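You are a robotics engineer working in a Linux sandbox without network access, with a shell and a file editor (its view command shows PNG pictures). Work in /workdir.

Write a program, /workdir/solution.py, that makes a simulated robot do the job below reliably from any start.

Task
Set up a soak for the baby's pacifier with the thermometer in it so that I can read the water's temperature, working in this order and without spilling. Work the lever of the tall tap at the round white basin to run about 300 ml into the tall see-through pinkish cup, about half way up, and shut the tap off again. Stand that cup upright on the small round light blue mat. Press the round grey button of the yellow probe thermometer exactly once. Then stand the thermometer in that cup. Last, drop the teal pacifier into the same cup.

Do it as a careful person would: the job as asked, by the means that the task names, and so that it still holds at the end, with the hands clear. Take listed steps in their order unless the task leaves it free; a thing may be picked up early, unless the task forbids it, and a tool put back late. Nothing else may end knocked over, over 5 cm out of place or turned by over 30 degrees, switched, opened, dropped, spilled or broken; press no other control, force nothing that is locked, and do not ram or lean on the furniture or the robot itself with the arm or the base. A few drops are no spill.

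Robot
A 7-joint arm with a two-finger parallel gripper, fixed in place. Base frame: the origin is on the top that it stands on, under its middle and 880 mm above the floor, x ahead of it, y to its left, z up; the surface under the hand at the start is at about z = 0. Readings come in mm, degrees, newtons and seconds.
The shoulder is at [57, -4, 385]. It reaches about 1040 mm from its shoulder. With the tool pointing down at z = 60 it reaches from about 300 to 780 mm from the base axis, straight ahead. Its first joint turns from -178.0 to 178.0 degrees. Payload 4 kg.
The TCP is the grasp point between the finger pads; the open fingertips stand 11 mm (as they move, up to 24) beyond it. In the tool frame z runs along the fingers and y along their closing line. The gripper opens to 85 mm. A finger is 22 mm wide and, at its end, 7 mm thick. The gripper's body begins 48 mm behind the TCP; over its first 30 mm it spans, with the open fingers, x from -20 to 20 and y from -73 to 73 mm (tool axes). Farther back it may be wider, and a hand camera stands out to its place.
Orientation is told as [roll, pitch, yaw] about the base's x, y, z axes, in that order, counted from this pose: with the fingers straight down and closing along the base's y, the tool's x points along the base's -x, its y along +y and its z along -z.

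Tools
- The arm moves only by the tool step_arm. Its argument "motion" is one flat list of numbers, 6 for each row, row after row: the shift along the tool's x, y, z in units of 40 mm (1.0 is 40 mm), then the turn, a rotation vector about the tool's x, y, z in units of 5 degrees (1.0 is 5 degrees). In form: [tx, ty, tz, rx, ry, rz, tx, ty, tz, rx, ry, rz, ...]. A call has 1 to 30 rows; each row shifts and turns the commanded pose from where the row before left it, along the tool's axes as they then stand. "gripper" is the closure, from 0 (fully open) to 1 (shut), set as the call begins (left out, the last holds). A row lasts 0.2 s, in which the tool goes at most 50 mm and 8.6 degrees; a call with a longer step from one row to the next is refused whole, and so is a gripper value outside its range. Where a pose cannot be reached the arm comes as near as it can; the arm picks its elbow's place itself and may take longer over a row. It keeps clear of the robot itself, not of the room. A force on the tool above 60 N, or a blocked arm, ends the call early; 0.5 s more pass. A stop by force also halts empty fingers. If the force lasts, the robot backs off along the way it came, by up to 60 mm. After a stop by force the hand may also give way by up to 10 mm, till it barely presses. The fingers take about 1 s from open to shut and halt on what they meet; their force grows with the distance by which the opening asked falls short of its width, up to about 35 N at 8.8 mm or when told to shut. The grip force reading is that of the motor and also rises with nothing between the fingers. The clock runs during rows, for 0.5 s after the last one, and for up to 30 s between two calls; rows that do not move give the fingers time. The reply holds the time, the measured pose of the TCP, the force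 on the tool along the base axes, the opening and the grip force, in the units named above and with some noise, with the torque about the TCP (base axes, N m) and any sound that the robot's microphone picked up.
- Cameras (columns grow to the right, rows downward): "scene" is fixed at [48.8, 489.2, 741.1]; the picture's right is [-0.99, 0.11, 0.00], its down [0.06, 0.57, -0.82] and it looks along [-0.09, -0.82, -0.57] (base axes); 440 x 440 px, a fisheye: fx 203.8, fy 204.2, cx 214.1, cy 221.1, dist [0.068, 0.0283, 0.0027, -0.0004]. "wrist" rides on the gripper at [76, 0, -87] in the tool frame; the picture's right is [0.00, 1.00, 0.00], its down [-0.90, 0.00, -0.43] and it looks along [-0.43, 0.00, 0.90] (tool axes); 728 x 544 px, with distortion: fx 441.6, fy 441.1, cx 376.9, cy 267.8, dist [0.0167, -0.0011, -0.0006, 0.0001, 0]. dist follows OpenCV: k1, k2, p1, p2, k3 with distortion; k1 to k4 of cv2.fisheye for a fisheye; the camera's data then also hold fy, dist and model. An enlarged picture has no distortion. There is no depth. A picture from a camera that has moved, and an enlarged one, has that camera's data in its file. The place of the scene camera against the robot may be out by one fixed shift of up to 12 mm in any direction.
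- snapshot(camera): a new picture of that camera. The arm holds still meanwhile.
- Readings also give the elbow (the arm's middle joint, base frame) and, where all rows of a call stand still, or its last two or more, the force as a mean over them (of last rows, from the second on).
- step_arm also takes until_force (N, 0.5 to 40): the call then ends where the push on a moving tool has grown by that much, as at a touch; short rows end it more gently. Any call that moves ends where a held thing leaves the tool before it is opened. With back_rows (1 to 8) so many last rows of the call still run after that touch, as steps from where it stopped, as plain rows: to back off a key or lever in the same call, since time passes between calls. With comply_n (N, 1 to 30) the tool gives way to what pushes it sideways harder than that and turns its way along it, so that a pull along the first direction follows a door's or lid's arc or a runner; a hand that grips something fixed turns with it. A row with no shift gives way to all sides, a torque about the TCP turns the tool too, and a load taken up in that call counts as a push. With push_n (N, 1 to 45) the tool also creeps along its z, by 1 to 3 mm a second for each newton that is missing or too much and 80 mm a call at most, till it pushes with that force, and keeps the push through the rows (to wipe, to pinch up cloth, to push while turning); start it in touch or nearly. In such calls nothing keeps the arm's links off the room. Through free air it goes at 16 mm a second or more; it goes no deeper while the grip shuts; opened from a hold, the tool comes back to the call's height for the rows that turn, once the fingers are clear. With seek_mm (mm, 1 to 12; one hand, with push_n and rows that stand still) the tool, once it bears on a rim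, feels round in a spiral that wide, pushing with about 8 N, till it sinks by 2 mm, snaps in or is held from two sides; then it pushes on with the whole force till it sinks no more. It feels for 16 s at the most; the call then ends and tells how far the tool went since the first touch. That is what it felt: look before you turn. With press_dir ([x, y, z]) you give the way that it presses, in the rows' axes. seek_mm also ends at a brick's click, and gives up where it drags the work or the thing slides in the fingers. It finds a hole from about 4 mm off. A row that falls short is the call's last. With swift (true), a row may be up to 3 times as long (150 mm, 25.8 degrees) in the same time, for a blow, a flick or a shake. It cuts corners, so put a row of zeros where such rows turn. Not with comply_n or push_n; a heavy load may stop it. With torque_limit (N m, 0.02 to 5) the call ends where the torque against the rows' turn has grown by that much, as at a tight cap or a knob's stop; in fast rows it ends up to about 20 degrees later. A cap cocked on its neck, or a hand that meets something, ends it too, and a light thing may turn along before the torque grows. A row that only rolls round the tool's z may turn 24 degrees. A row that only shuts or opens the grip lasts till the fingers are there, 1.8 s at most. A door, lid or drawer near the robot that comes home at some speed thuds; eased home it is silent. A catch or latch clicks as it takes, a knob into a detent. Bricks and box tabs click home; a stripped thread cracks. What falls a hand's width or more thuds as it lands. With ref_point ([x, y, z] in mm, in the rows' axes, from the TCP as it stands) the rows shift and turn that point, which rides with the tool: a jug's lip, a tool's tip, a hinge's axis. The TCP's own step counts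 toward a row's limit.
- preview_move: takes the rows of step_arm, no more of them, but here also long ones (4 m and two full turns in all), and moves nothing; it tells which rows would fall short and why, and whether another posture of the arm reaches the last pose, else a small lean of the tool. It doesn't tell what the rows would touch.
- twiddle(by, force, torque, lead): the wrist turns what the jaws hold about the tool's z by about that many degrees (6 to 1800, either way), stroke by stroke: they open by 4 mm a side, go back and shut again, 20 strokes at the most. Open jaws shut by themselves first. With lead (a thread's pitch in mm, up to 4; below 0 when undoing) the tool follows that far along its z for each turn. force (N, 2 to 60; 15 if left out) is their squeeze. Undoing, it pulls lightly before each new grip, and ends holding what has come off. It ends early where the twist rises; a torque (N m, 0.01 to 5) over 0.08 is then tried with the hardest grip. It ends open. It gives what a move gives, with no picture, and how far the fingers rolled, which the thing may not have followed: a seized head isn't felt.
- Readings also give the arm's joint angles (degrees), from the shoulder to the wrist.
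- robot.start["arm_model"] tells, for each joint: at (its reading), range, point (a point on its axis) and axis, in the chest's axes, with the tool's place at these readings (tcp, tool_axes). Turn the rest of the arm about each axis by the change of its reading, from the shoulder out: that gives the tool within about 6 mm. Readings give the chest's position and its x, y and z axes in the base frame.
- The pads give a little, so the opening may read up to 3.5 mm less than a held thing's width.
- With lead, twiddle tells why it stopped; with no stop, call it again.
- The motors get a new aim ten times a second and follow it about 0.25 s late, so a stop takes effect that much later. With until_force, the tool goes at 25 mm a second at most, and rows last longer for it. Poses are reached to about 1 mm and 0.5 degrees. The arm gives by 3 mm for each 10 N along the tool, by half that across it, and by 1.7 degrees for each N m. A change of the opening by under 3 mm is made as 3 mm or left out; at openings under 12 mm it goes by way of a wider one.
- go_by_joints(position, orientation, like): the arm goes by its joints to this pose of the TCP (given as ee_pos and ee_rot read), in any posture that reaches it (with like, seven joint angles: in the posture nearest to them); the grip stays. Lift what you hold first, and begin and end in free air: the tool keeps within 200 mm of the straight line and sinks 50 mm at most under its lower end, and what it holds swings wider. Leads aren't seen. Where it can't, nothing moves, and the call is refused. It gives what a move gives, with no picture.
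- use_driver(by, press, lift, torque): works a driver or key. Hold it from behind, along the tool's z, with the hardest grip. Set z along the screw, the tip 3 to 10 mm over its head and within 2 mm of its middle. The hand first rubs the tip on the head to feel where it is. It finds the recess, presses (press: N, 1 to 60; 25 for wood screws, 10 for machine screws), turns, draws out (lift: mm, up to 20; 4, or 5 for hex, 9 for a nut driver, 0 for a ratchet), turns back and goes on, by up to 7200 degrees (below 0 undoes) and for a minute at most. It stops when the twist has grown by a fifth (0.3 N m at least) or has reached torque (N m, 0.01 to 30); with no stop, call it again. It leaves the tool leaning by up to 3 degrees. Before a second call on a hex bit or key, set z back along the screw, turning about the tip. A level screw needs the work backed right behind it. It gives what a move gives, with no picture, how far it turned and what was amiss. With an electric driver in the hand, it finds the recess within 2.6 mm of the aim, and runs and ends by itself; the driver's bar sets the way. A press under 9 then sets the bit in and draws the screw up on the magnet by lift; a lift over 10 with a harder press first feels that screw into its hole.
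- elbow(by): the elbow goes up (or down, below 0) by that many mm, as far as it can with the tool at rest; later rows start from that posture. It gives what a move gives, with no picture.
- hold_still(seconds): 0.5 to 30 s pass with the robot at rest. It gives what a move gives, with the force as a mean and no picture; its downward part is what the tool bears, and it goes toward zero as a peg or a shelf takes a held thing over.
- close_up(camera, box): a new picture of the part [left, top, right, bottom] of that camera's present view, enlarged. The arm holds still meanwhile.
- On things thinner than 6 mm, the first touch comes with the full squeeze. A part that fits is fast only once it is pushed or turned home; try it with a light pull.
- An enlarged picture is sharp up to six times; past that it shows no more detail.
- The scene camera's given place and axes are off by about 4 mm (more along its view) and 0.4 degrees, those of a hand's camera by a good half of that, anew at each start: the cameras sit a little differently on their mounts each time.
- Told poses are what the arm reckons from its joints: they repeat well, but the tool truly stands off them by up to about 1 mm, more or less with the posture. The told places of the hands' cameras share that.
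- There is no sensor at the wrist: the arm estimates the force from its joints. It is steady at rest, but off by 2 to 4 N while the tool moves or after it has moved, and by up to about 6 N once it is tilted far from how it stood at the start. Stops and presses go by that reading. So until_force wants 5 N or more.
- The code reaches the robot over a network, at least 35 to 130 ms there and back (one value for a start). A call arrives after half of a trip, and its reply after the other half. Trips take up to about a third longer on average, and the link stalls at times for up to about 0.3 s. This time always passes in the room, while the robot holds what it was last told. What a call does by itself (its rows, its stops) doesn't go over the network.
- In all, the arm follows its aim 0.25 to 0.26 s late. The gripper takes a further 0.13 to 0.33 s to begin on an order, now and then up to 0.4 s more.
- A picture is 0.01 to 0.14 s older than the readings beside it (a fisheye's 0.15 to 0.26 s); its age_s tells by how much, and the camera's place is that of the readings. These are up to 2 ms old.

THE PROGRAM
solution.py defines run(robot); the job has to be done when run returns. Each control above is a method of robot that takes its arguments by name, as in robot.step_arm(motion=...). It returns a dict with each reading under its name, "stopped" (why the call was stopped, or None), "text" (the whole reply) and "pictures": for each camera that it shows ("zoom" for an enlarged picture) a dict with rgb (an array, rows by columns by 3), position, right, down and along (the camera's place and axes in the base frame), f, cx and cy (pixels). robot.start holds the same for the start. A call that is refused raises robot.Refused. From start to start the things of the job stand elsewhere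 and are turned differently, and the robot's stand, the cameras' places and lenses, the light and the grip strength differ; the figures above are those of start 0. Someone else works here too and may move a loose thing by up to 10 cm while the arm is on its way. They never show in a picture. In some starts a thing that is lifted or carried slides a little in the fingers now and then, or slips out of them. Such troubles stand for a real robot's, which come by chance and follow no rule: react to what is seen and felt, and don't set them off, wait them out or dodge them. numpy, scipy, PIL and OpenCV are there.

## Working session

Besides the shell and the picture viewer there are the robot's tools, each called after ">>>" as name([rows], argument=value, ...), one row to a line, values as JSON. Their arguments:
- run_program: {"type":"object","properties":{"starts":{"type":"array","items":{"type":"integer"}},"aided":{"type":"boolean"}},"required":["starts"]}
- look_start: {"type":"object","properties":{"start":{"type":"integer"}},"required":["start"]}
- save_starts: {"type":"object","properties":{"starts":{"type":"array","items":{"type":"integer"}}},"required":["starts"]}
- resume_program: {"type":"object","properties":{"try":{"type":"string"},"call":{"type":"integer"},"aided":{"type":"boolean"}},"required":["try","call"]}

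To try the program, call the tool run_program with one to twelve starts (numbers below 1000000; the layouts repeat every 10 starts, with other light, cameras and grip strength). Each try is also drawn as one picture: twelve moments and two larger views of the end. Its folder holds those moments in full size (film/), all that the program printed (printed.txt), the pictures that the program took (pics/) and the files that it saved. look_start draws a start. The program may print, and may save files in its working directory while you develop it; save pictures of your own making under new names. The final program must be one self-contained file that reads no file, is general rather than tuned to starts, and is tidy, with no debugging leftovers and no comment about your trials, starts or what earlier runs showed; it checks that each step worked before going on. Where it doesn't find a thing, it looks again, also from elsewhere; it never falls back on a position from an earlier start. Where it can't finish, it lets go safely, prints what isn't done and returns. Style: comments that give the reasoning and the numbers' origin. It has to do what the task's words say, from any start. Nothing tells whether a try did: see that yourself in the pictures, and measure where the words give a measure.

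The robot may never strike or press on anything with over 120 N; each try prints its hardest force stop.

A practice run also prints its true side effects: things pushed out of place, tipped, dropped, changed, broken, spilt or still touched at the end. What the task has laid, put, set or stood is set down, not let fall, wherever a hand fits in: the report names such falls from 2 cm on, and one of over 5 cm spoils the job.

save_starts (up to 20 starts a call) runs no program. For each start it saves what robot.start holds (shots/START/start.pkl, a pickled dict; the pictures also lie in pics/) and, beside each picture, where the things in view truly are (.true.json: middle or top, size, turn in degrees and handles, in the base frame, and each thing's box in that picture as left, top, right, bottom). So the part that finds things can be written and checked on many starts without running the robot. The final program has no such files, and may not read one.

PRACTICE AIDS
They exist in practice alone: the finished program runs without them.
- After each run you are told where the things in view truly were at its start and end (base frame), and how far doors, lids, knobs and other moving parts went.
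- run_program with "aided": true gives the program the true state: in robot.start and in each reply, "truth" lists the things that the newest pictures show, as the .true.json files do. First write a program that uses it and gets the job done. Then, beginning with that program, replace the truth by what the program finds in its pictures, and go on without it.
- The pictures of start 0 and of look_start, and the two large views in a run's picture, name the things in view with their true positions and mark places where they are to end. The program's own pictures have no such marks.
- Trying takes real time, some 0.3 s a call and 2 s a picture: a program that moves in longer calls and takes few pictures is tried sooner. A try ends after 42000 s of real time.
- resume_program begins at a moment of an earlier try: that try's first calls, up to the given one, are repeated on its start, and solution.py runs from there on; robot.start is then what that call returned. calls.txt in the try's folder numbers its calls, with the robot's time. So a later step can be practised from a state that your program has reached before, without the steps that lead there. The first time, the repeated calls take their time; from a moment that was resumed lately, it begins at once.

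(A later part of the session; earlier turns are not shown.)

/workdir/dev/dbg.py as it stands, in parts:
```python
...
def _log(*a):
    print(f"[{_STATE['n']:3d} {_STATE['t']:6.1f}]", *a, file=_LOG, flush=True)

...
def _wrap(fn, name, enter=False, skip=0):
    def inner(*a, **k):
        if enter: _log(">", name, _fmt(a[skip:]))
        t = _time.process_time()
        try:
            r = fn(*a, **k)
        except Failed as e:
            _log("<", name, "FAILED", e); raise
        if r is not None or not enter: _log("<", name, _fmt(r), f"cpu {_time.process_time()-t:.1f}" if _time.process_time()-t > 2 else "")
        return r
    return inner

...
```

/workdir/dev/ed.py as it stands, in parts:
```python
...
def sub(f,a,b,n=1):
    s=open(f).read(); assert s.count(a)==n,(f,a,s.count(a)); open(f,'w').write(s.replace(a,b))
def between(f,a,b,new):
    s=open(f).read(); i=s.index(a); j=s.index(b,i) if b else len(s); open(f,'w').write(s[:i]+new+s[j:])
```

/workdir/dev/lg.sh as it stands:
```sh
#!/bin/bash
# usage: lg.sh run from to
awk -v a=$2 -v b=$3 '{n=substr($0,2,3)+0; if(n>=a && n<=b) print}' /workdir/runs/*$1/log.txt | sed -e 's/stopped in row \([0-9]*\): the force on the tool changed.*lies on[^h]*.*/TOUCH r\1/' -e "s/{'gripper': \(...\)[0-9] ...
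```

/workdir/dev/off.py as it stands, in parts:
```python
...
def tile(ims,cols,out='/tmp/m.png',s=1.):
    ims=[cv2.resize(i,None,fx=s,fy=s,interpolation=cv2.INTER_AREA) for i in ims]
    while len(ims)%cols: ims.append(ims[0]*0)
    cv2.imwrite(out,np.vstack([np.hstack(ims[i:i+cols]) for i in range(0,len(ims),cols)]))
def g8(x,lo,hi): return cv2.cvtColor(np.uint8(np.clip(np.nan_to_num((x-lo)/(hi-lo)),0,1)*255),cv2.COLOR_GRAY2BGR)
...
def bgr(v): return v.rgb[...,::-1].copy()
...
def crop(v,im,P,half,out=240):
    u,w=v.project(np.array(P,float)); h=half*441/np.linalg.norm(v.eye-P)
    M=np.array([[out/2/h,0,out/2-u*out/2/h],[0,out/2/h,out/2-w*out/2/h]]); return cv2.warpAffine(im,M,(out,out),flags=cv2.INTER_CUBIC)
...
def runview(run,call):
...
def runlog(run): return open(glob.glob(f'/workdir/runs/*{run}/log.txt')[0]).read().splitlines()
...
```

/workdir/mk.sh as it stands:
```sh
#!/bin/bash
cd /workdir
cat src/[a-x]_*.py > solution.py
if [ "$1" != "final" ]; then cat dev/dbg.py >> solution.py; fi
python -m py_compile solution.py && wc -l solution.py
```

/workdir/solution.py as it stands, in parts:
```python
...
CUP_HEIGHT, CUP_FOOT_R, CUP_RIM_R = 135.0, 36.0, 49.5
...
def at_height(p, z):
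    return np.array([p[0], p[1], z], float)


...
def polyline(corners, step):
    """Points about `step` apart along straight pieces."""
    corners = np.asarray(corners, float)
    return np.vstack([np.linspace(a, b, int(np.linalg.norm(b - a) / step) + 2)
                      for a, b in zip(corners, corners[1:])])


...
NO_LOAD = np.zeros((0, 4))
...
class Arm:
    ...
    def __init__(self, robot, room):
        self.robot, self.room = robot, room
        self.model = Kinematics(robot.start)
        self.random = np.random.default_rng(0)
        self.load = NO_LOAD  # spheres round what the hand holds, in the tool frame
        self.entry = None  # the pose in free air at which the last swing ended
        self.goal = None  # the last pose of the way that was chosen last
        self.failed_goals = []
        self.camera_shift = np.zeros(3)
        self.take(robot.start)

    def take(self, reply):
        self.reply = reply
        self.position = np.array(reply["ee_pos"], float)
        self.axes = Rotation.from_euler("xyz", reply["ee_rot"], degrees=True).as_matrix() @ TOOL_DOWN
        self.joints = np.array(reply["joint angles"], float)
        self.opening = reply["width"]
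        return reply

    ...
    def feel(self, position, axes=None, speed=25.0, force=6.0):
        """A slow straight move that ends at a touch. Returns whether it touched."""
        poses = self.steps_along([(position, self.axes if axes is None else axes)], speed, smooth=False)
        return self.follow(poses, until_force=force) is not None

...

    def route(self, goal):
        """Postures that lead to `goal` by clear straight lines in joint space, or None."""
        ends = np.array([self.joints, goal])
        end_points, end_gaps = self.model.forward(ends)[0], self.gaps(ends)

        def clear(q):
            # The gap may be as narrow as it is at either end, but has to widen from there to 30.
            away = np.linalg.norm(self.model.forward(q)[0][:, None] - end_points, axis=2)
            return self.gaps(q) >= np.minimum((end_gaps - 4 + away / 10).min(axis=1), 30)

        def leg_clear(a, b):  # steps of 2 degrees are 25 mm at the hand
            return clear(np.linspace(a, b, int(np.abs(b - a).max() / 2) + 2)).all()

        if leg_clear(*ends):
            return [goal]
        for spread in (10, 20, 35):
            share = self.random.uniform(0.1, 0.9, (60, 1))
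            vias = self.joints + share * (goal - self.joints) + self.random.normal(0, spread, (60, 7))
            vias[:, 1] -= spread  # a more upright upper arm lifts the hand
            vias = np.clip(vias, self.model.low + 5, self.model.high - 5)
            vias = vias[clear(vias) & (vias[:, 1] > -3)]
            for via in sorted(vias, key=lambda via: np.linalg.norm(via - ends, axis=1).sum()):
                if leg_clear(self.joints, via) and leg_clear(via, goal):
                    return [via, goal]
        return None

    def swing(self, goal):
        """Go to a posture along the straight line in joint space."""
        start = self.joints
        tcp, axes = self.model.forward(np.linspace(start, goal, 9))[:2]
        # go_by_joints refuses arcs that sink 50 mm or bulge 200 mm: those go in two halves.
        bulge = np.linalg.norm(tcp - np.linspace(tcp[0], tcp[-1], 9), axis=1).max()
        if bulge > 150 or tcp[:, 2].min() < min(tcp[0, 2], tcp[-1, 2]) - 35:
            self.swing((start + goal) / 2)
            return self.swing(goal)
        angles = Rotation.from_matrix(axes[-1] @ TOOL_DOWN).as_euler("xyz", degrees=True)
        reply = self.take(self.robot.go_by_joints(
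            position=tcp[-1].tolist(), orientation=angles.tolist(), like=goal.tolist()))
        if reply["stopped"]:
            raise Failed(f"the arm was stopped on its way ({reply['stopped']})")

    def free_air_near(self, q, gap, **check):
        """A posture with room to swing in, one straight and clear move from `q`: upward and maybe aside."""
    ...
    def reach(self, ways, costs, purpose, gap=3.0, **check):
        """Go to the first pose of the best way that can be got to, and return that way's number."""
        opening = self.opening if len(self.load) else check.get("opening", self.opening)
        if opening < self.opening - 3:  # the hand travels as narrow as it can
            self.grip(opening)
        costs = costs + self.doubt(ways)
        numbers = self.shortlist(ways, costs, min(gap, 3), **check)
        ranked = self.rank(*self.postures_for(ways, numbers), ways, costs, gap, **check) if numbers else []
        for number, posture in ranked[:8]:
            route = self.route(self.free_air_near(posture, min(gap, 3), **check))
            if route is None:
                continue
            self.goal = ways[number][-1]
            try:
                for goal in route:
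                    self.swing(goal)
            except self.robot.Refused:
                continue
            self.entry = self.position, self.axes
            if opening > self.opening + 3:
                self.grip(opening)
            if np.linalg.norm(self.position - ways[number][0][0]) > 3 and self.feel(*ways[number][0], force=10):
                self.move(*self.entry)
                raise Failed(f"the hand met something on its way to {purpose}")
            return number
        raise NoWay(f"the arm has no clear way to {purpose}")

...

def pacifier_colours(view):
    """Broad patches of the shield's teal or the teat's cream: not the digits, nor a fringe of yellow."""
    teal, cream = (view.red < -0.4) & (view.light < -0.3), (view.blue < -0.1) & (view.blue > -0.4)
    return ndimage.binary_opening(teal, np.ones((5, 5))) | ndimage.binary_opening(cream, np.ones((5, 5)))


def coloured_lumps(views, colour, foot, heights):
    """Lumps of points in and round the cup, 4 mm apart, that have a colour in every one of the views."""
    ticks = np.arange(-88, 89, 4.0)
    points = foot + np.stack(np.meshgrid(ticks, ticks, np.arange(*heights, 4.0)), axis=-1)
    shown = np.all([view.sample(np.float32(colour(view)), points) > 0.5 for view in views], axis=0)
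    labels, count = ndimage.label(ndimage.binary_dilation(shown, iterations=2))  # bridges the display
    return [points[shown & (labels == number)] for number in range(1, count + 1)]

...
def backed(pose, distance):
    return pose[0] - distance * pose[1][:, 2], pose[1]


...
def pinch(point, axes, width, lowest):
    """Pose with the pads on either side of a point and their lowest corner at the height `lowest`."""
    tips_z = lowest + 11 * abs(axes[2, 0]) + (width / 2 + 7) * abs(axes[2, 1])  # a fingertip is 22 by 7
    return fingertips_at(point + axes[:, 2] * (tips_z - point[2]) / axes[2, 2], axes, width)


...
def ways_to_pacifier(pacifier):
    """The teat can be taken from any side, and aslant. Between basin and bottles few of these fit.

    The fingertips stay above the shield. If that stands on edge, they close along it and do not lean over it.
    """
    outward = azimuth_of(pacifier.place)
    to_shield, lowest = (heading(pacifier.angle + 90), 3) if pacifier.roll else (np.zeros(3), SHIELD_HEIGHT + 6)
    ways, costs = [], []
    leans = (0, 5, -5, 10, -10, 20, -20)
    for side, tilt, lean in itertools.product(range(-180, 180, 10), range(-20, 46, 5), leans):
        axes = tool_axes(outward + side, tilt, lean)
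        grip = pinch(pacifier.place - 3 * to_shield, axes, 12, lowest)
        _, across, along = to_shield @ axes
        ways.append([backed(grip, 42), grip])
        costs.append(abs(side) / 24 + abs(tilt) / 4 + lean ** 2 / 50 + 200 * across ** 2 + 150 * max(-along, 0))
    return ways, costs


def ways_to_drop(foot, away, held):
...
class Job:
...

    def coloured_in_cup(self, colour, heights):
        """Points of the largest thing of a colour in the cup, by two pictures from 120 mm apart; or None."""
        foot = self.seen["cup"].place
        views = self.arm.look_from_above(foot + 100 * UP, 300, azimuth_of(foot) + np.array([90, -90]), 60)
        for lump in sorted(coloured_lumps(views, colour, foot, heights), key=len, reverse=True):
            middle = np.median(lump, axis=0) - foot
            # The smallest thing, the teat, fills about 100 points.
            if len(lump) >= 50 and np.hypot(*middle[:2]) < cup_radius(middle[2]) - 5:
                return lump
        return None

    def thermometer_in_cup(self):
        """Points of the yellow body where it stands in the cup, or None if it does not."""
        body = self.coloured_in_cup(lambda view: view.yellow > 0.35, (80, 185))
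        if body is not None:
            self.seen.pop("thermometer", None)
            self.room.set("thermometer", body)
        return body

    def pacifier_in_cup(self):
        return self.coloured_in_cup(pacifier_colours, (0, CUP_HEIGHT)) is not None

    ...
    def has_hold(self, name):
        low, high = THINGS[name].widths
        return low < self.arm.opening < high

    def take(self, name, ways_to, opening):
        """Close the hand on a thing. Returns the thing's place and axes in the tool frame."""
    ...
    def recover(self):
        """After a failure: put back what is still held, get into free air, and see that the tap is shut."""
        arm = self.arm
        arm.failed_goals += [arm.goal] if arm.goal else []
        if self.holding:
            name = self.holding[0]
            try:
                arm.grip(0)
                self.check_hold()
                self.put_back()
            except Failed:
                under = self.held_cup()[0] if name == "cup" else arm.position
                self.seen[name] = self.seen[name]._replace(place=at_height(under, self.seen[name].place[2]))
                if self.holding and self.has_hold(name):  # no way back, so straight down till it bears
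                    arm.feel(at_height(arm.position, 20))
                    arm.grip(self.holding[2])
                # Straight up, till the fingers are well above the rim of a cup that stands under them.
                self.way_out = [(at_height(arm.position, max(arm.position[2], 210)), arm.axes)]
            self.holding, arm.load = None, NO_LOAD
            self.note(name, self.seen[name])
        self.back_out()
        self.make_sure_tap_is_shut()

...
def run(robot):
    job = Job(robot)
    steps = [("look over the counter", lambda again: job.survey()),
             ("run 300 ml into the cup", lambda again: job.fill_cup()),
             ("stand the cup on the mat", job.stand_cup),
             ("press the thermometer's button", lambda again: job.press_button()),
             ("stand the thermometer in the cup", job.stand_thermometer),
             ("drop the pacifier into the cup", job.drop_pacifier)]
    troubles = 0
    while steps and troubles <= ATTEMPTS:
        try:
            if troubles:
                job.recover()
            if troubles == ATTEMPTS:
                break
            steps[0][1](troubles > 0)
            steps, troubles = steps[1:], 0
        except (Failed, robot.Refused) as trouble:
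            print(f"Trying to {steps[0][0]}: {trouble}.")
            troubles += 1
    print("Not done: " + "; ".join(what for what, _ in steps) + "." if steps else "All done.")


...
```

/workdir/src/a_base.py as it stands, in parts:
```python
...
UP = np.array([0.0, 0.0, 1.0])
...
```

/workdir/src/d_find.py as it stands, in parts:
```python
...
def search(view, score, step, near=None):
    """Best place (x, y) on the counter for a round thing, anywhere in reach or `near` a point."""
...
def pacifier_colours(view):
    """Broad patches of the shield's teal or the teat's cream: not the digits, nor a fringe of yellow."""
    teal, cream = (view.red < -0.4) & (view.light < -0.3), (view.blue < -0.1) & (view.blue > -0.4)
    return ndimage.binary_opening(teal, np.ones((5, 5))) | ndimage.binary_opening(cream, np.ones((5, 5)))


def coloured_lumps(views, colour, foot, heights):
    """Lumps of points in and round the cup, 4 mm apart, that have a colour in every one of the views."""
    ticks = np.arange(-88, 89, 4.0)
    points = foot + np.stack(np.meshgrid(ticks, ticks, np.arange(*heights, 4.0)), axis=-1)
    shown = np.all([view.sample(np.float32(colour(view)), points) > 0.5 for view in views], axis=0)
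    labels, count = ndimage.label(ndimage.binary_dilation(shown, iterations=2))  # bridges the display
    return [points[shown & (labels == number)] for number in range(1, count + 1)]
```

```bash
cd /workdir; cat > /tmp/q1.py <<'E'
exec(open('/workdir/dev/off.py').read())
run='034_start134'
ims=[];ims2=[]
foot=np.array([520,46.5,4.])
for c in (176,178,184,186):
    v=runview(run,c); ims.append(crop(v,bgr(v),foot+70*UP,85,300)); ims2.append(crop(v,g8(np.float32(pacifier_colours(v)),0,1),foot+70*UP,85,300))
for a,b in ((176,178),(184,186)):
    V=[runview(run,a),runview(run,b)]
    for l in coloured_lumps(V,pacifier_colours,foot,(0,135)): print(a,len(l),np.median(l,axis=0)-foot)
tile(ims+ims2,4)
E
python /tmp/q1.py
```

```text
176 12327 [ 0. 72. 72.]
184 12913 [ 0. 72. 72.]
```

View /tmp/m.png

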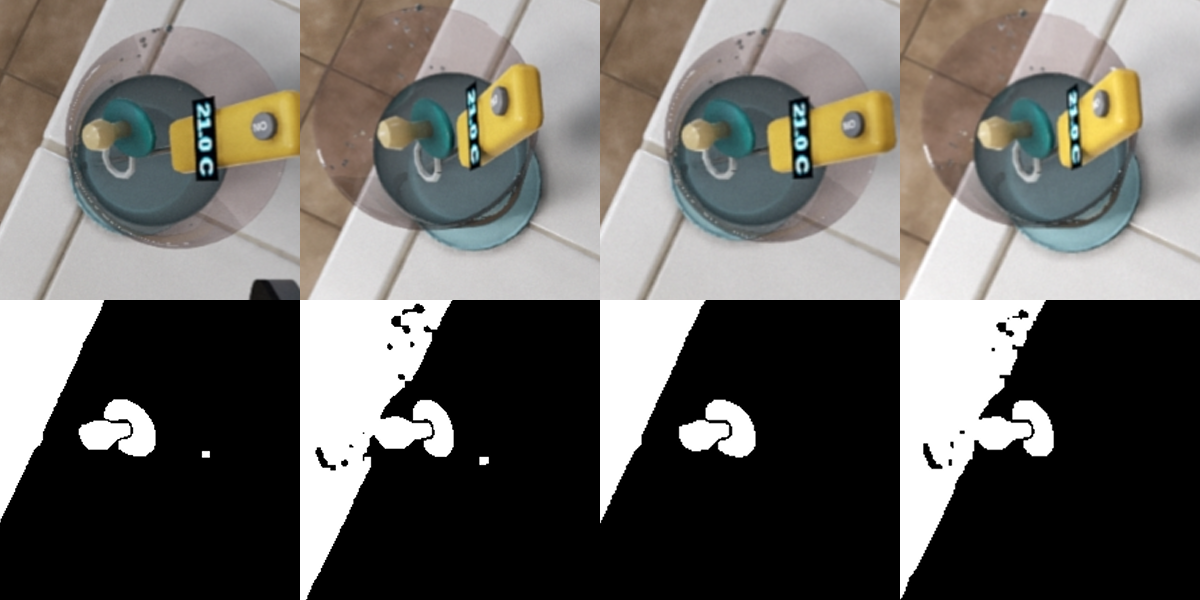

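```bash
cd /workdir; cat > /tmp/q2.py <<'E'
exec(open('/workdir/dev/off.py').read())
out=[]
for d in sorted(glob.glob('/workdir/runs/0[23]*')):
    run=os.path.basename(d)
    if not os.path.exists(d+'/log.txt'): continue
    L=runlog(run); foot=None; P=None; mode=None; snaps=[]
    for l in L:
        m=re.search(r'< locate S\(\[(.*?)\]',l)
        if m and last=='cup': foot=np.array(m.group(1).split(),float)
        m=re.search(r'> locate \((\w+)',l)
        if m: last=m.group(1)
        if '> pacifier_in_cup' in l: mode='P'; snaps=[]
        if '> thermometer_in_cup' in l: mode='T'; snaps=[]
        if l.strip().endswith('snap'): snaps.append(int(l[1:4]))
        if mode and len(snaps)==2 and foot is not None:
            out.append((run,mode,tuple(snaps),foot)); mode=None
pickle.dump(out,open('/workdir/dev/incup.pkl','wb')); print(len(out),sum(o[1]=='P' for o in out))
def op(m): return ndimage.binary_opening(m,np.ones((5,5)))
cols=dict(teal=lambda v: op((v.red<-0.4)&(v.light<-0.3)), cream=lambda v: op((v.blue<-0.1)&(v.blue>-0.4)&(v.red<0.14)))
for run,mode,sn,foot in out:
    try: V=[runview(run,c) for c in sn]
    except Exception as e: continue
    s=''
    for k,c in cols.items():
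        ls=[l for l in coloured_lumps(V,c,foot,(0,135)) if len(l)>15]
        s+=f' {k}:'+' '.join(f'{len(l)}(r{np.hypot(*(np.median(l,axis=0)-foot)[:2]):.0f},z{np.median(l[:,2]):.0f})' for l in ls)
    if mode=='P' or len(s)>13: print(run[:3],run[9:],mode,sn[0],s)
E
python /tmp/q2.py
```

```text
199 66
021 120 T 212  teal: cream:16(r114,z128)
021 120 P 221  teal:354(r18,z60) cream:242(r37,z68)
021 121 T 155  teal:118(r80,z24) cream:62(r89,z36)
021 121 P 183  teal:356(r24,z68) cream:203(r17,z80)
021 123 P 212  teal:467(r8,z60) cream:159(r27,z72)
021 125 P 230  teal:534(r9,z60) cream:171(r29,z68)
021 126 T 171  teal:20(r89,z56) cream:
021 127 P 255  teal: cream:
021 127 P 337  teal: cream:
021 127 P 419  teal: cream:
021 127 P 501  teal: cream:
021 127 P 583  teal: cream:
021 128 T 163  teal: cream:104(r56,z32)
021 128 T 173  teal: cream:156(r57,z34)
021 128 T 183  teal: cream:99(r61,z28)
021 128 T 193  teal: cream:26(r52,z26) 99(r61,z32)
021 128 T 203  teal: cream:136(r61,z28)
021 129 P 203  teal:95(r11,z76) cream:178(r24,z78)
023 122 T 168  teal:86(r114,z22) cream:
023 122 T 172  teal:91(r114,z24) cream:
023 122 P 196  teal:515(r8,z60) cream:126(r33,z72)
023 124 T 229  teal: cream:22(r113,z132)
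023 124 P 262  teal:561(r12,z72) cream:148(r6,z116)
023 124 P 268  teal:572(r13,z72) cream:175(r6,z112) 17(r113,z132)
023 124 T 272  teal:579(r13,z72) cream:155(r9,z112) 19(r116,z132)
023 124 P 292  teal:587(r13,z72) cream:161(r9,z116)
023 124 T 296  teal:563(r13,z72) cream:163(r9,z112) 17(r122,z136)
023 124 P 308  teal:562(r12,z72) cream:154(r6,z116)
023 124 T 312  teal:547(r12,z76) cream:152(r6,z116) 25(r116,z132)
023 124 P 322  teal:588(r13,z72) cream:175(r9,z112)
023 124 T 326  teal:570(r13,z72) cream:167(r9,z116)
023 124 P 336  teal:581(r13,z72) cream:172(r9,z114)
023 124 T 340  teal:573(r13,z72) cream:161(r9,z112) 16(r122,z132)
023 126 P 209  teal:465(r9,z60) cream:137(r26,z76)
023 128 T 186  teal: cream:20(r62,z38)
023 128 P 219  teal:188(r9,z64) cream:367(r31,z64)
024 130 P 250  teal:224(r8,z64) cream:243(r20,z68)
024 131 T 148  teal:108(r80,z20) cream:54(r89,z40)
024 131 T 152  teal:108(r80,z20) cream:58(r89,z36)
024 131 P 176  teal:49(r20,z72) cream:342(r4,z64)
024 132 T 169  teal:111(r116,z20) cream:
024 132 T 189  teal:113(r113,z20) cream:
024 132 T 209  teal:116(r113,z20) cream:
024 132 T 229  teal:112(r113,z20) cream:
024 132 T 249  teal:110(r113,z20) cream:18(r119,z42)
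024 133 P 221  teal:48(r27,z72) cream:193(r9,z64)
024 134 T 170  teal: cream:1308(r96,z56)
024 134 T 174  teal: cream:1315(r96,z56)
024 134 P 207  teal:173(r25,z60) cream:174(r8,z68) 1479(r96,z60)
024 135 P 193  teal:183(r29,z56) cream:229(r25,z68)
024 136 T 162  teal:20(r88,z62) cream:
024 136 P 190  teal: cream:
024 136 P 218  teal: cream:
024 136 P 246  teal: cream:
024 136 P 274  teal: cream:
024 136 P 302  teal: cream:
024 137 P 175  teal: cream:
024 137 P 202  teal: cream:
024 137 P 229  teal: cream:
024 137 P 256  teal: cream:
024 137 P 283  teal: cream:
024 138 T 149  teal: cream:86(r64,z36)
024 138 T 153  teal: cream:103(r68,z32)
024 138 P 187  teal:171(r29,z64) cream:280(r18,z64) 22(r61,z18) 107(r64,z32)
024 139 P 188  teal:50(r20,z72) cream:276(r20,z60)
028 132 T 156  teal:144(r108,z20) cream:24(r116,z38)
028 132 T 160  teal:134(r108,z20) cream:25(r116,z36)
028 132 P 184  teal:298(r16,z56) cream:144(r34,z72)
028 136 P 206  teal:121(r13,z72) cream:406(r27,z72)
028 137 P 208  teal:44(r12,z76) cream:342(r16,z72)
028 143 P 207  teal:182(r14,z60) cream:219(r24,z68)
028 148 T 204  teal: cream:116(r65,z28)
028 148 T 208  teal: cream:200(r63,z28)
028 148 P 241  teal:459(r13,z64) cream:204(r32,z76) 131(r61,z28)
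028 149 P 188  teal:455(r13,z64) cream:184(r32,z76)
029 131 T 139  teal:85(r84,z20) cream:21(r89,z52)
029 131 T 169  teal:91(r84,z20) cream:24(r89,z48)
029 131 T 173  teal:91(r84,z20) cream:25(r89,z44)
029 131 P 196  teal: cream:
029 131 P 266  teal: cream:
029 131 P 346  teal: cream:
029 131 P 417  teal: cream:
029 131 P 497  teal: cream:
029 134 T 164  teal: cream:1417(r100,z56)
029 134 T 195  teal: cream:1324(r98,z60)
029 134 T 199  teal: cream:1323(r96,z60)
029 134 P 232  teal: cream:1418(r98,z56)
029 134 T 236  teal: cream:1498(r94,z60)
029 134 P 295  teal: cream:1360(r98,z56)
029 134 T 299  teal: cream:1484(r94,z56)
029 134 P 359  teal: cream:1491(r94,z56)
029 134 T 363  teal: cream:1492(r96,z60)
029 134 P 430  teal: cream:1473(r98,z56)
029 134 T 434  teal: cream:1449(r94,z60)
029 134 P 501  teal: cream:1386(r98,z56)
029 134 T 505  teal: cream:1458(r96,z60)
029 135 P 199  teal: cream:
029 135 P 279  teal: cream:
029 135 P 401  teal: cream:
029 135 P 476  teal: cream:
029 135 P 554  teal: cream:
032 130 P 125  teal:93(r9,z72) cream:193(r14,z68)
033 131 P 65  teal: cream:
033 131 P 88  teal: cream:
033 131 P 115  teal:327(r24,z48) cream:152(r13,z60)
034 134 T 43  teal: cream:1430(r94,z56)
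034 134 T 47  teal: cream:1383(r94,z56)
034 134 P 89  teal: cream:1406(r98,z56)
034 134 T 93  teal: cream:1421(r94,z60)
034 134 P 117  teal: cream:1555(r94,z60)
034 134 T 121  teal: cream:1569(r94,z64)
034 134 P 147  teal: cream:1184(r100,z56)
034 134 T 151  teal: cream:1405(r96,z64)
034 134 P 176  teal:387(r17,z64) cream:298(r28,z72) 1539(r94,z60)
034 134 P 184  teal:450(r20,z64) cream:376(r28,z72) 1522(r94,z68)
034 134 T 188  teal:447(r20,z64) cream:367(r32,z72) 1449(r94,z72)
```

```bash
cd /workdir; cp -r src /tmp/src_035; cat dev/ed.py; cat > /tmp/e1.py <<'E'
exec(open('/workdir/dev/ed.py').read())
# --- colours in the cup
between(D,'def pacifier_colours(view):','def coloured_lumps(','''def body_yellow(view):
    return view.yellow > 0.35


def shield_teal(view):
    """Broad patches only, and no bright ones: the thermometer's digits have this hue too."""
    return ndimage.binary_opening((view.red < -0.4) & (view.light < -0.3), np.ones((5, 5)))


def teat_cream(view):
    """Broad patches only: the fringe of a yellow thing has this hue too. The floor is redder."""
    return ndimage.binary_opening((view.blue < -0.1) & (view.blue > -0.4) & (view.red < 0.14), np.ones((5, 5)))


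''')
sub(F,'''    def coloured_in_cup(self, colour, heights):
        """Points of the largest thing of a colour in the cup, by two pictures from 120 mm apart; or None."""''','''    def coloured_in_cup(self, colours, heights):
        """Points of the largest thing in the cup with one of the colours, by two pictures; or None."""''')
sub(F,'''        for lump in sorted(coloured_lumps(views, colour, foot, heights), key=len, reverse=True):
''','''        lumps = [lump for colour in colours for lump in coloured_lumps(views, colour, foot, heights)]
        for lump in sorted(lumps, key=len, reverse=True):
''')
sub(F,'self.coloured_in_cup(lambda view: view.yellow > 0.35, (80, 185))','self.coloured_in_cup([body_yellow], (80, 185))')
sub(F,'self.coloured_in_cup(pacifier_colours, (0, CUP_HEIGHT))','self.coloured_in_cup([shield_teal, teat_cream], (0, CUP_HEIGHT))')
# --- way out of a corner
sub(B,'''    def route(self, goal):
        """Postures that lead to `goal` by clear straight lines in joint space, or None."""
        ends = np.array([self.joints, goal])''','''    def route(self, start, goal):
        """Postures that lead on to `goal` by clear straight lines in joint space, or None."""
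        ends = np.array([start, goal])''')
sub(B,'vias = self.joints + share * (goal - self.joints) + self','vias = start + share * (goal - start) + self')
sub(B,'if leg_clear(self.joints, via) and','if leg_clear(start, via) and')
sub(B,'''    def swing(self, goal):''','''    def route_by_way_back(self, goal):
        """From a tight corner, the one way out may be the one by which the arm came in."""
        gaps = self.gaps(polyline([self.joints] + self.way_back, 2))
        onward = gaps.min() > min(gaps[0] - 4, 10) and self.route(self.way_back[-1], goal)
        return self.way_back + onward if onward else None

    def swing(self, goal):''')
sub(B,'''            route = self.route(self.free_air_near(posture, min(gap, 3), **check))
            if route is None:
                continue
            self.goal = ways[number][-1]
''','''            entry = self.free_air_near(posture, min(gap, 3), **check)
            route = self.route(self.joints, entry) or self.route_by_way_back(entry)
            if route is None:
                continue
            self.goal, self.way_back = ways[number][-1], route[-2::-1] + [self.joints]
''')
sub(B,'''        self.camera_shift = np.zeros(3)
        self.take(robot.start)
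''','''        self.camera_shift = np.zeros(3)
        self.take(robot.start)
        self.way_back = [self.joints]  # the postures of the last route, backward
''')
# --- recover
between(F,'''                if self.holding and self.has_hold(name):  # no way back''','''            self.holding, arm.load = None, NO_LOAD
''','''                if self.holding and self.has_hold(name):  # no way back, so straight down till it bears
                    self.way_out = [(arm.position, arm.axes)]
                    arm.feel(at_height(arm.position, 20))
                    arm.grip(self.holding[2])
                if name == "cup":  # straight up, till the fingers are well above its rim
                    self.way_out = [(at_height(arm.position, max(arm.position[2], 210)), arm.axes)]
''')
# --- lying pacifier
sub(E,'''    The fingertips stay above the shield. If that stands on edge, they close along it and do not lean over it.
''','''    The fingertips stay above the shield. If that stands on edge, they close along it and do not lean over it;
    the flatter they point at it, the nearer they have to go, for only their lower corners reach the bulb.
''')
sub(E,'''        grip = pinch(pacifier.place - 3 * to_shield, axes, 12, lowest)
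        _, across, along = to_shield @ axes
        ways.append([backed(grip, 42), grip])
        costs.append(abs(side) / 24 + abs(tilt) / 4 + lean ** 2 / 50 + 200 * across ** 2 + 150 * max(-along, 0))
''','''        _, across, along = to_shield @ axes
        grip = pinch(pacifier.place + (12 * along - 3) * to_shield, axes, 12, lowest)
        ways.append([backed(grip, 42), grip])
        costs.append(abs(side) / 24 + abs(tilt) / 4 + lean ** 2 / 50
                     + 200 * across ** 2 + 60 * along ** 2 + 150 * max(-along, 0))
''')
sub(F,'''        except (Failed, robot.Refused) as trouble:
''','''        except Exception as trouble:  # whatever it is, the hand has to be freed and the tap shut
''')
E
python /tmp/e1.py
python - <<'E'
s=open('/workdir/dev/dbg.py').read()
s=s.replace('''            _log("<", name, "FAILED", e); raise
        if r is not None''','''            _log("<", name, "FAILED", e); raise
        except Exception:
            _log("< EXCEPTION", _tb.format_exc()); raise
        if r is not None''')
open('/workdir/dev/dbg.py','w').write(s)
E
cat dev/res.py; ./mk.sh; cat dev/res.py >> solution.py; grep -n "route" dev/mc.py
```

```text
A,B,C,D,E,F=['/workdir/src/'+n+'.py' for n in ('a_base','b_arm','c_view','d_find','e_grips','f_job')]
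def sub(f,a,b,n=1):
    s=open(f).read(); assert s.count(a)==n,(f,a,s.count(a)); open(f,'w').write(s.replace(a,b))
def between(f,a,b,new):
    s=open(f).read(); i=s.index(a); j=s.index(b,i) if b else len(s); open(f,'w').write(s[:i]+new+s[j:])

# ===== dev only: go on from a resumed moment after the button press =====
import pickle as _pk
Job.fill_cup = lambda self: None
Job.press_button = lambda self: None
_st = Job.stand_thermometer
Job.stand_thermometer = lambda self, again: _st(self, True)
Job.stand_cup = lambda self, again: None
_run2 = run
def run(robot):
    if "arm_model" not in robot.start: print("no arm model", list(robot.start))
    _run2(robot)
1930 solution.py
```

>>> resume_program(try="029_start134", call=241)

```text
start 134: the program ran to its end; ended at 767 s after 103 calls; force stops 0; side effects: none; picture: runs/035_start134/film.png
truly, at the start (base frame, mm): measuring cup middle [814.0, 48.0, 68.0], turned -161.0 degrees; drip mat middle [516.0, 42.0, 2.0], turned 167.0 degrees; probe thermometer start button middle [373.0, 13.0, 16.0], slid to -0.0 (shut 0.0, open 2.0); probe thermometer middle [377.0, -60.0, 7.0], turned -87.0 degrees; pacifier middle [754.0, -435.0, 17.0], turned -55.0 degrees; worn toothbrush head middle [210.0, -313.0, 186.0], turned 180.0 degrees; ultrasonic cleaner lid middle [400.0, -414.0, 106.0], turned to -0.0 degrees (shut 0.0, open 105.0); battery cover middle [615.0, -418.0, 162.0], turned to -0.0 degrees (shut 0.0, open 120.0); ultrasonic cleaner start button middle [340.0, -332.0, 53.0], slid to -0.0 (shut 0.0, open 3.0); electric toothbrush middle [210.0, -315.0, 83.0], turned 180.0 degrees; ultrasonic cleaner plug middle [360.0, -626.0, 210.0], turned 180.0 degrees
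truly, at the end (base frame, mm): measuring cup middle [521.0, 46.0, 72.0], turned 174.0 degrees; drip mat middle [516.0, 42.0, 2.0], turned 167.0 degrees; probe thermometer start button middle [539.0, 17.0, 154.0], slid to -0.0 (shut 0.0, open 2.0); probe thermometer middle [526.0, 38.0, 85.0], turned 120.0 degrees; pacifier middle [510.0, 68.0, 75.0], turned 112.0 degrees; jewelry dish middle [480.0, -225.0, 7.0], turned 180.0 degrees; gold bangle middle [520.0, -225.0, 9.0], turned 180.0 degrees; silver brooch middle [440.0, -250.0, 11.0], turned 180.0 degrees; dental retainer middle [343.0, -228.0, 5.0], turned -160.0 degrees; worn toothbrush head middle [210.0, -313.0, 186.0], turned 180.0 degrees; battery middle [540.0, -310.0, 25.0], turned 180.0 degrees; retainer tablet middle [300.0, -285.0, 5.0], turned -90.0 degrees; rechargeable battery middle [580.0, -330.0, 25.0], turned 180.0 degrees; ultrasonic cleaner lid middle [400.0, -414.0, 106.0], turned to -0.0 degrees (shut 0.0, open 105.0); electric toothbrush middle [210.0, -315.0, 83.0], turned 180.0 degrees
truly, parts that move: probe thermometer start button slides from 0 (shut) to 2 (open) mm: -0 at the start, -0 to -0 on the way, -0 at the end; ultrasonic cleaner lid turns from 0 (shut) to 105 (open) degrees: -0 at the start, -0 to -0 on the way, -0 at the end; battery cover turns from 0 (shut) to 120 (open) degrees: -0 at the start, -0 to -0 on the way, -0 at the end; ultrasonic cleaner start button slides from 0 (shut) to 3 (open) mm: -0 at the start, -0 to -0 on the way, -0 at the end; counter tap turns from 0 (shut) to 45 (open) degrees: 0 at the start, 0 to 0 on the way, 0 at the end; toothpaste tube lid turns from 0 (shut) to 150 (open) degrees: -0 at the start, -0 to -0 on the way, -0 at the end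; electric toothbrush start button slides from 0 (shut) to 2 (open) mm: -0 at the start, -0 to -0 on the way, -0 at the end; tweezers leg turns from 0 (shut) to 6 (open) degrees: -0 at the start, -0 to -0 on the way, -0 at the end
Trying to drop the pacifier into the cup: the arm was stopped on its way (the held thing left the tool; the commanded pose is now the measured one).
All done.
```

>>> resume_program(try="029_start135", call=207)

```text
start 135: the program ran to its end; ended at 613 s after 72 calls; force stops 0; side effects: none; picture: runs/036_start135/film.png
truly, at the start (base frame, mm): measuring cup middle [354.0, 432.0, 68.0], turned 168.0 degrees; drip mat middle [600.0, 307.0, 2.0], turned 151.0 degrees; probe thermometer start button middle [284.0, 195.0, 16.0], slid to -0.0 (shut 0.0, open 2.0); probe thermometer middle [224.0, 154.0, 7.0], turned -146.0 degrees; pacifier middle [449.0, 288.0, 17.0], turned -72.0 degrees
truly, at the end (base frame, mm): measuring cup middle [598.0, 304.0, 72.0], turned 156.0 degrees; drip mat middle [600.0, 307.0, 2.0], turned 151.0 degrees; probe thermometer start button middle [628.0, 321.0, 154.0], slid to -0.0 (shut 0.0, open 2.0); probe thermometer middle [606.0, 308.0, 85.0], turned -150.0 degrees; pacifier middle [585.0, 292.0, 83.0], turned -43.0 degrees; battery cover middle [730.0, 140.0, 162.0], turned to -0.0 degrees (shut 0.0, open 120.0); automatic soap dispenser middle [696.0, 174.0, 85.0], turned -135.0 degrees; battery middle [601.0, 163.0, 25.0], turned -135.0 degrees; rechargeable battery middle [643.0, 177.0, 25.0], turned -135.0 degrees; gold bangle middle [527.0, 209.0, 9.0], turned -135.0 degrees; ultrasonic cleaner lid middle [576.0, -10.0, 106.0], turned to -0.0 degrees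 (shut 0.0, open 105.0); jewelry dish middle [499.0, 180.0, 7.0], turned -135.0 degrees; silver brooch middle [488.0, 134.0, 11.0], turned -135.0 degrees; ultrasonic cleaner start button middle [475.0, 6.0, 53.0], slid to -0.0 (shut 0.0, open 3.0); ultrasonic cleaner middle [566.0, 0.0, 50.0], turned -135.0 degrees; dental retainer middle [403.0, 81.0, 5.0], turned -115.0 degrees
truly, parts that move: probe thermometer start button slides from 0 (shut) to 2 (open) mm: -0 at the start, -0 to -0 on the way, -0 at the end; battery cover turns from 0 (shut) to 120 (open) degrees: -0 at the start, -0 to -0 on the way, -0 at the end; ultrasonic cleaner lid turns from 0 (shut) to 105 (open) degrees: -0 at the start, -0 to -0 on the way, -0 at the end; ultrasonic cleaner start button slides from 0 (shut) to 3 (open) mm: -0 at the start, -0 to -0 on the way, -0 at the end; tweezers leg turns from 0 (shut) to 6 (open) degrees: -0 at the start, -0 to -0 on the way, -0 at the end; counter tap turns from 0 (shut) to 45 (open) degrees: 0 at the start, 0 to 0 on the way, 0 at the end; electric toothbrush start button slides from 0 (shut) to 2 (open) mm: -0 at the start, -0 to -0 on the way, -0 at the end
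All done.
```

```bash
cd /workdir; dev/lg.sh 035_start134 46 103 | cut -c1-140 | grep -E "go_b|take|FAILED|find_pac|g1.0|reach the|heard|in_cup [TF]"; echo; dev/lg.sh 036_start135 46 103 | cut -c1-140 | grep -E "take|FAILED|find_pac|g1.0|reach the|heard|in_cup [TF]"
```

```text
[ 46 643.0] go_b p [442.6 72.8 283. ] w 85.0 F [ 0.8 0.6 -2.6] q [-14 8 -18 133 -28 15 47] 
[ 49 644.8] > take (pacifier, function, 32)
[ 50 650.0] go_b p [ 749.5 -405.7 179.8] w 85.0 F [-0.1 1.2 -2.3] q [-31 62 -1 52 -1 39 4] 
[ 51 650.0] < find_pacifier S([ 824.6 -444.4 8.5], 0.84, -93.8) roll 90 
[ 53 659.7] go_b p [ 770.4 -512.9 453.4] w 32.5 F [ 1.2 1.9 -2.6] q [-8 56 44 53 15 26 33] 
[ 54 663.1] go_b p [ 784.5 -475.1 111.5] w 32.5 F [-0.3 0.7 -2.3] q [-46 84 -14 21 -22 51 72] 
[ 55 666.1] < reach the pacifier way 2242 of 3528 cost 50.7 gap [14.] cpu 3.7
[ 56 666.1] < find_pacifier S([ 826.9 -446.2 8.5], 0.86, -90.7) roll 90 
[ 59 672.1] step 2 g1.0 p [ 812.9 -448. 30.5] w 12.2 F [-0.7 0.9 -2. ] 
[ 59 672.1] < take ([-3.4 -0.8 25.9], arr(3, 3)) cpu 6.4
[ 63 684.6] go_b p [ 770.9 -513.1 453.6] w 12.2 F [ 0.9 2.2 -2.5] q [-8 56 45 53 14 25 33] 
[ 64 686.1] go_b p [ 762.7 -510.2 379.4] w 0.0 F [1.3 0.6 4.2] q [-13 58 34 48 13 34 28] the held thing left the tool; the commanded pose is
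[ 64 686.1] < reach FAILED the arm was stopped on its way (the held thing left the tool; the commanded pose is now the measured one)
[ 64 686.1] < locate FAILED the arm was stopped on its way (the held thing left the tool; the commanded pose is now the measured one)
[ 64 686.1] < cup_still_on_mat FAILED the arm was stopped on its way (the held thing left the tool; the commanded pose is now the measured o
[ 64 686.1] < lower_pacifier FAILED the arm was stopped on its way (the held thing left the tool; the commanded pose is now the measured one
[ 64 686.1] < drop_pacifier FAILED the arm was stopped on its way (the held thing left the tool; the commanded pose is now the measured one)
[ 65 687.1] step 2 g1.0 p [ 762.4 -509.4 368.4] w 0.0 F [ 1. 1.2 -1.9] 
[ 66 689.3] go_b p [ 777.7 -391.7 376.8] w 0.0 F [ 1.1 0.7 -1.2] q [-15 46 19 60 -1 31 45] 
[ 67 694.4] go_b p [423.5 -68.5 272.9] w 0.0 F [-0.4 -0.3 -2. ] q [-64 25 -25 126 -50 44 132] 
[ 70 702.8] go_b p [445.2 75.7 287.6] w 85.0 F [ 0.7 0.1 -1.6] q [ -9 8 -13 132 -28 17 47] 
[ 73 704.6] < pacifier_in_cup False 
[ 74 708.1] go_b p [445.4 76.3 287.4] w 85.0 F [-0.1 -0.2 -2.8] q [ -9 8 -14 132 -28 17 47] 
[ 77 710.6] > take (pacifier, function, 32)
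[ 78 716.2] go_b p [ 721.5 -465. 230.7] w 85.0 F [ 0.6 2.2 -1.4] q [-35 60 1 46 -3 46 3] 
[ 80 719.4] < find_pacifier S([ 835.5 -558.6 26. ], 0.90, 89.2) 
[ 82 726.6] go_b p [ 798.7 -533.5 119.3] w 31.8 F [ 1. 0.8 -1.9] q [-37 77 -1 40 -5 17 -7] 
[ 83 729.4] < reach the pacifier way 1760 of 3528 cost 13.7 gap [24.] cpu 1.8
[ 84 729.4] < find_pacifier S([ 836.8 -560.5 26. ], 0.95, 90.7) 
[ 87 736.5] step 2 g1.0 p [ 825.4 -552.5 39.2] w 12.2 F [ 0.4 1.9 -0.4] 
[ 87 736.5] < take ([ 0.3 0.2 19.2], arr(3, 3)) cpu 4.9
[ 91 742.3] go_b p [ 744.3 -524.7 334.9] w 11.9 F [ 0.9 0.9 -2.1] q [-34 52 3 57 13 22 -14] 
[ 92 744.9] go_b p [ 687.3 -109. 334.9] w 11.9 F [ 1.5 1.7 -1.7] q [ 1 28 6 96 29 24 -47] 
[ 93 747.5] go_b p [423.7 76.8 303.6] w 11.9 F [ 1.6 0.5 -1.5] q [ 32 4 4 134 48 27 -84] 
[ 95 751.3] go_b p [507.5 61.2 266.6] w 11.9 F [ 0.8 -0.6 -2.3] q [ 52 21 38 126 31 15 -91] 
[ 95 751.3] < reach the cup way 87 of 90 cost 12.0 gap [60.] cpu 0.8
[ 99 763.3] go_b p [436.3 100.3 287. ] w 31.5 F [-0.7 0.4 -2.2] q [ 27 6 8 134 24 14 -37] 
[103 767.2] < pacifier_in_cup True 

[ 47 558.2] > take (pacifier, function, 32)
[ 49 561.5] < find_pacifier S([462.8 310.1 8.5], 0.95, 35.5) roll 90 
[ 52 575.9] < reach the pacifier way 1008 of 3528 cost 7.5 gap [11.] cpu 4.1
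[ 53 575.9] < find_pacifier S([467.3 306.5 8.5], 0.87, 38.0) roll 90 
[ 56 581.8] step 2 g1.0 p [468.5 304.7 26.5] w 11.5 F [-1. 0.3 -1.5] 
[ 56 581.8] < take ([-2.2 -0.3 18. ], arr(3, 3)) cpu 7.1
[ 64 597.4] < reach the cup way 70 of 90 cost 58.2 gap [60.] cpu 0.6
[ 72 613.0] < pacifier_in_cup True 
```

```bash
cd /workdir; ./mk.sh
```

```text
1930 solution.py
```

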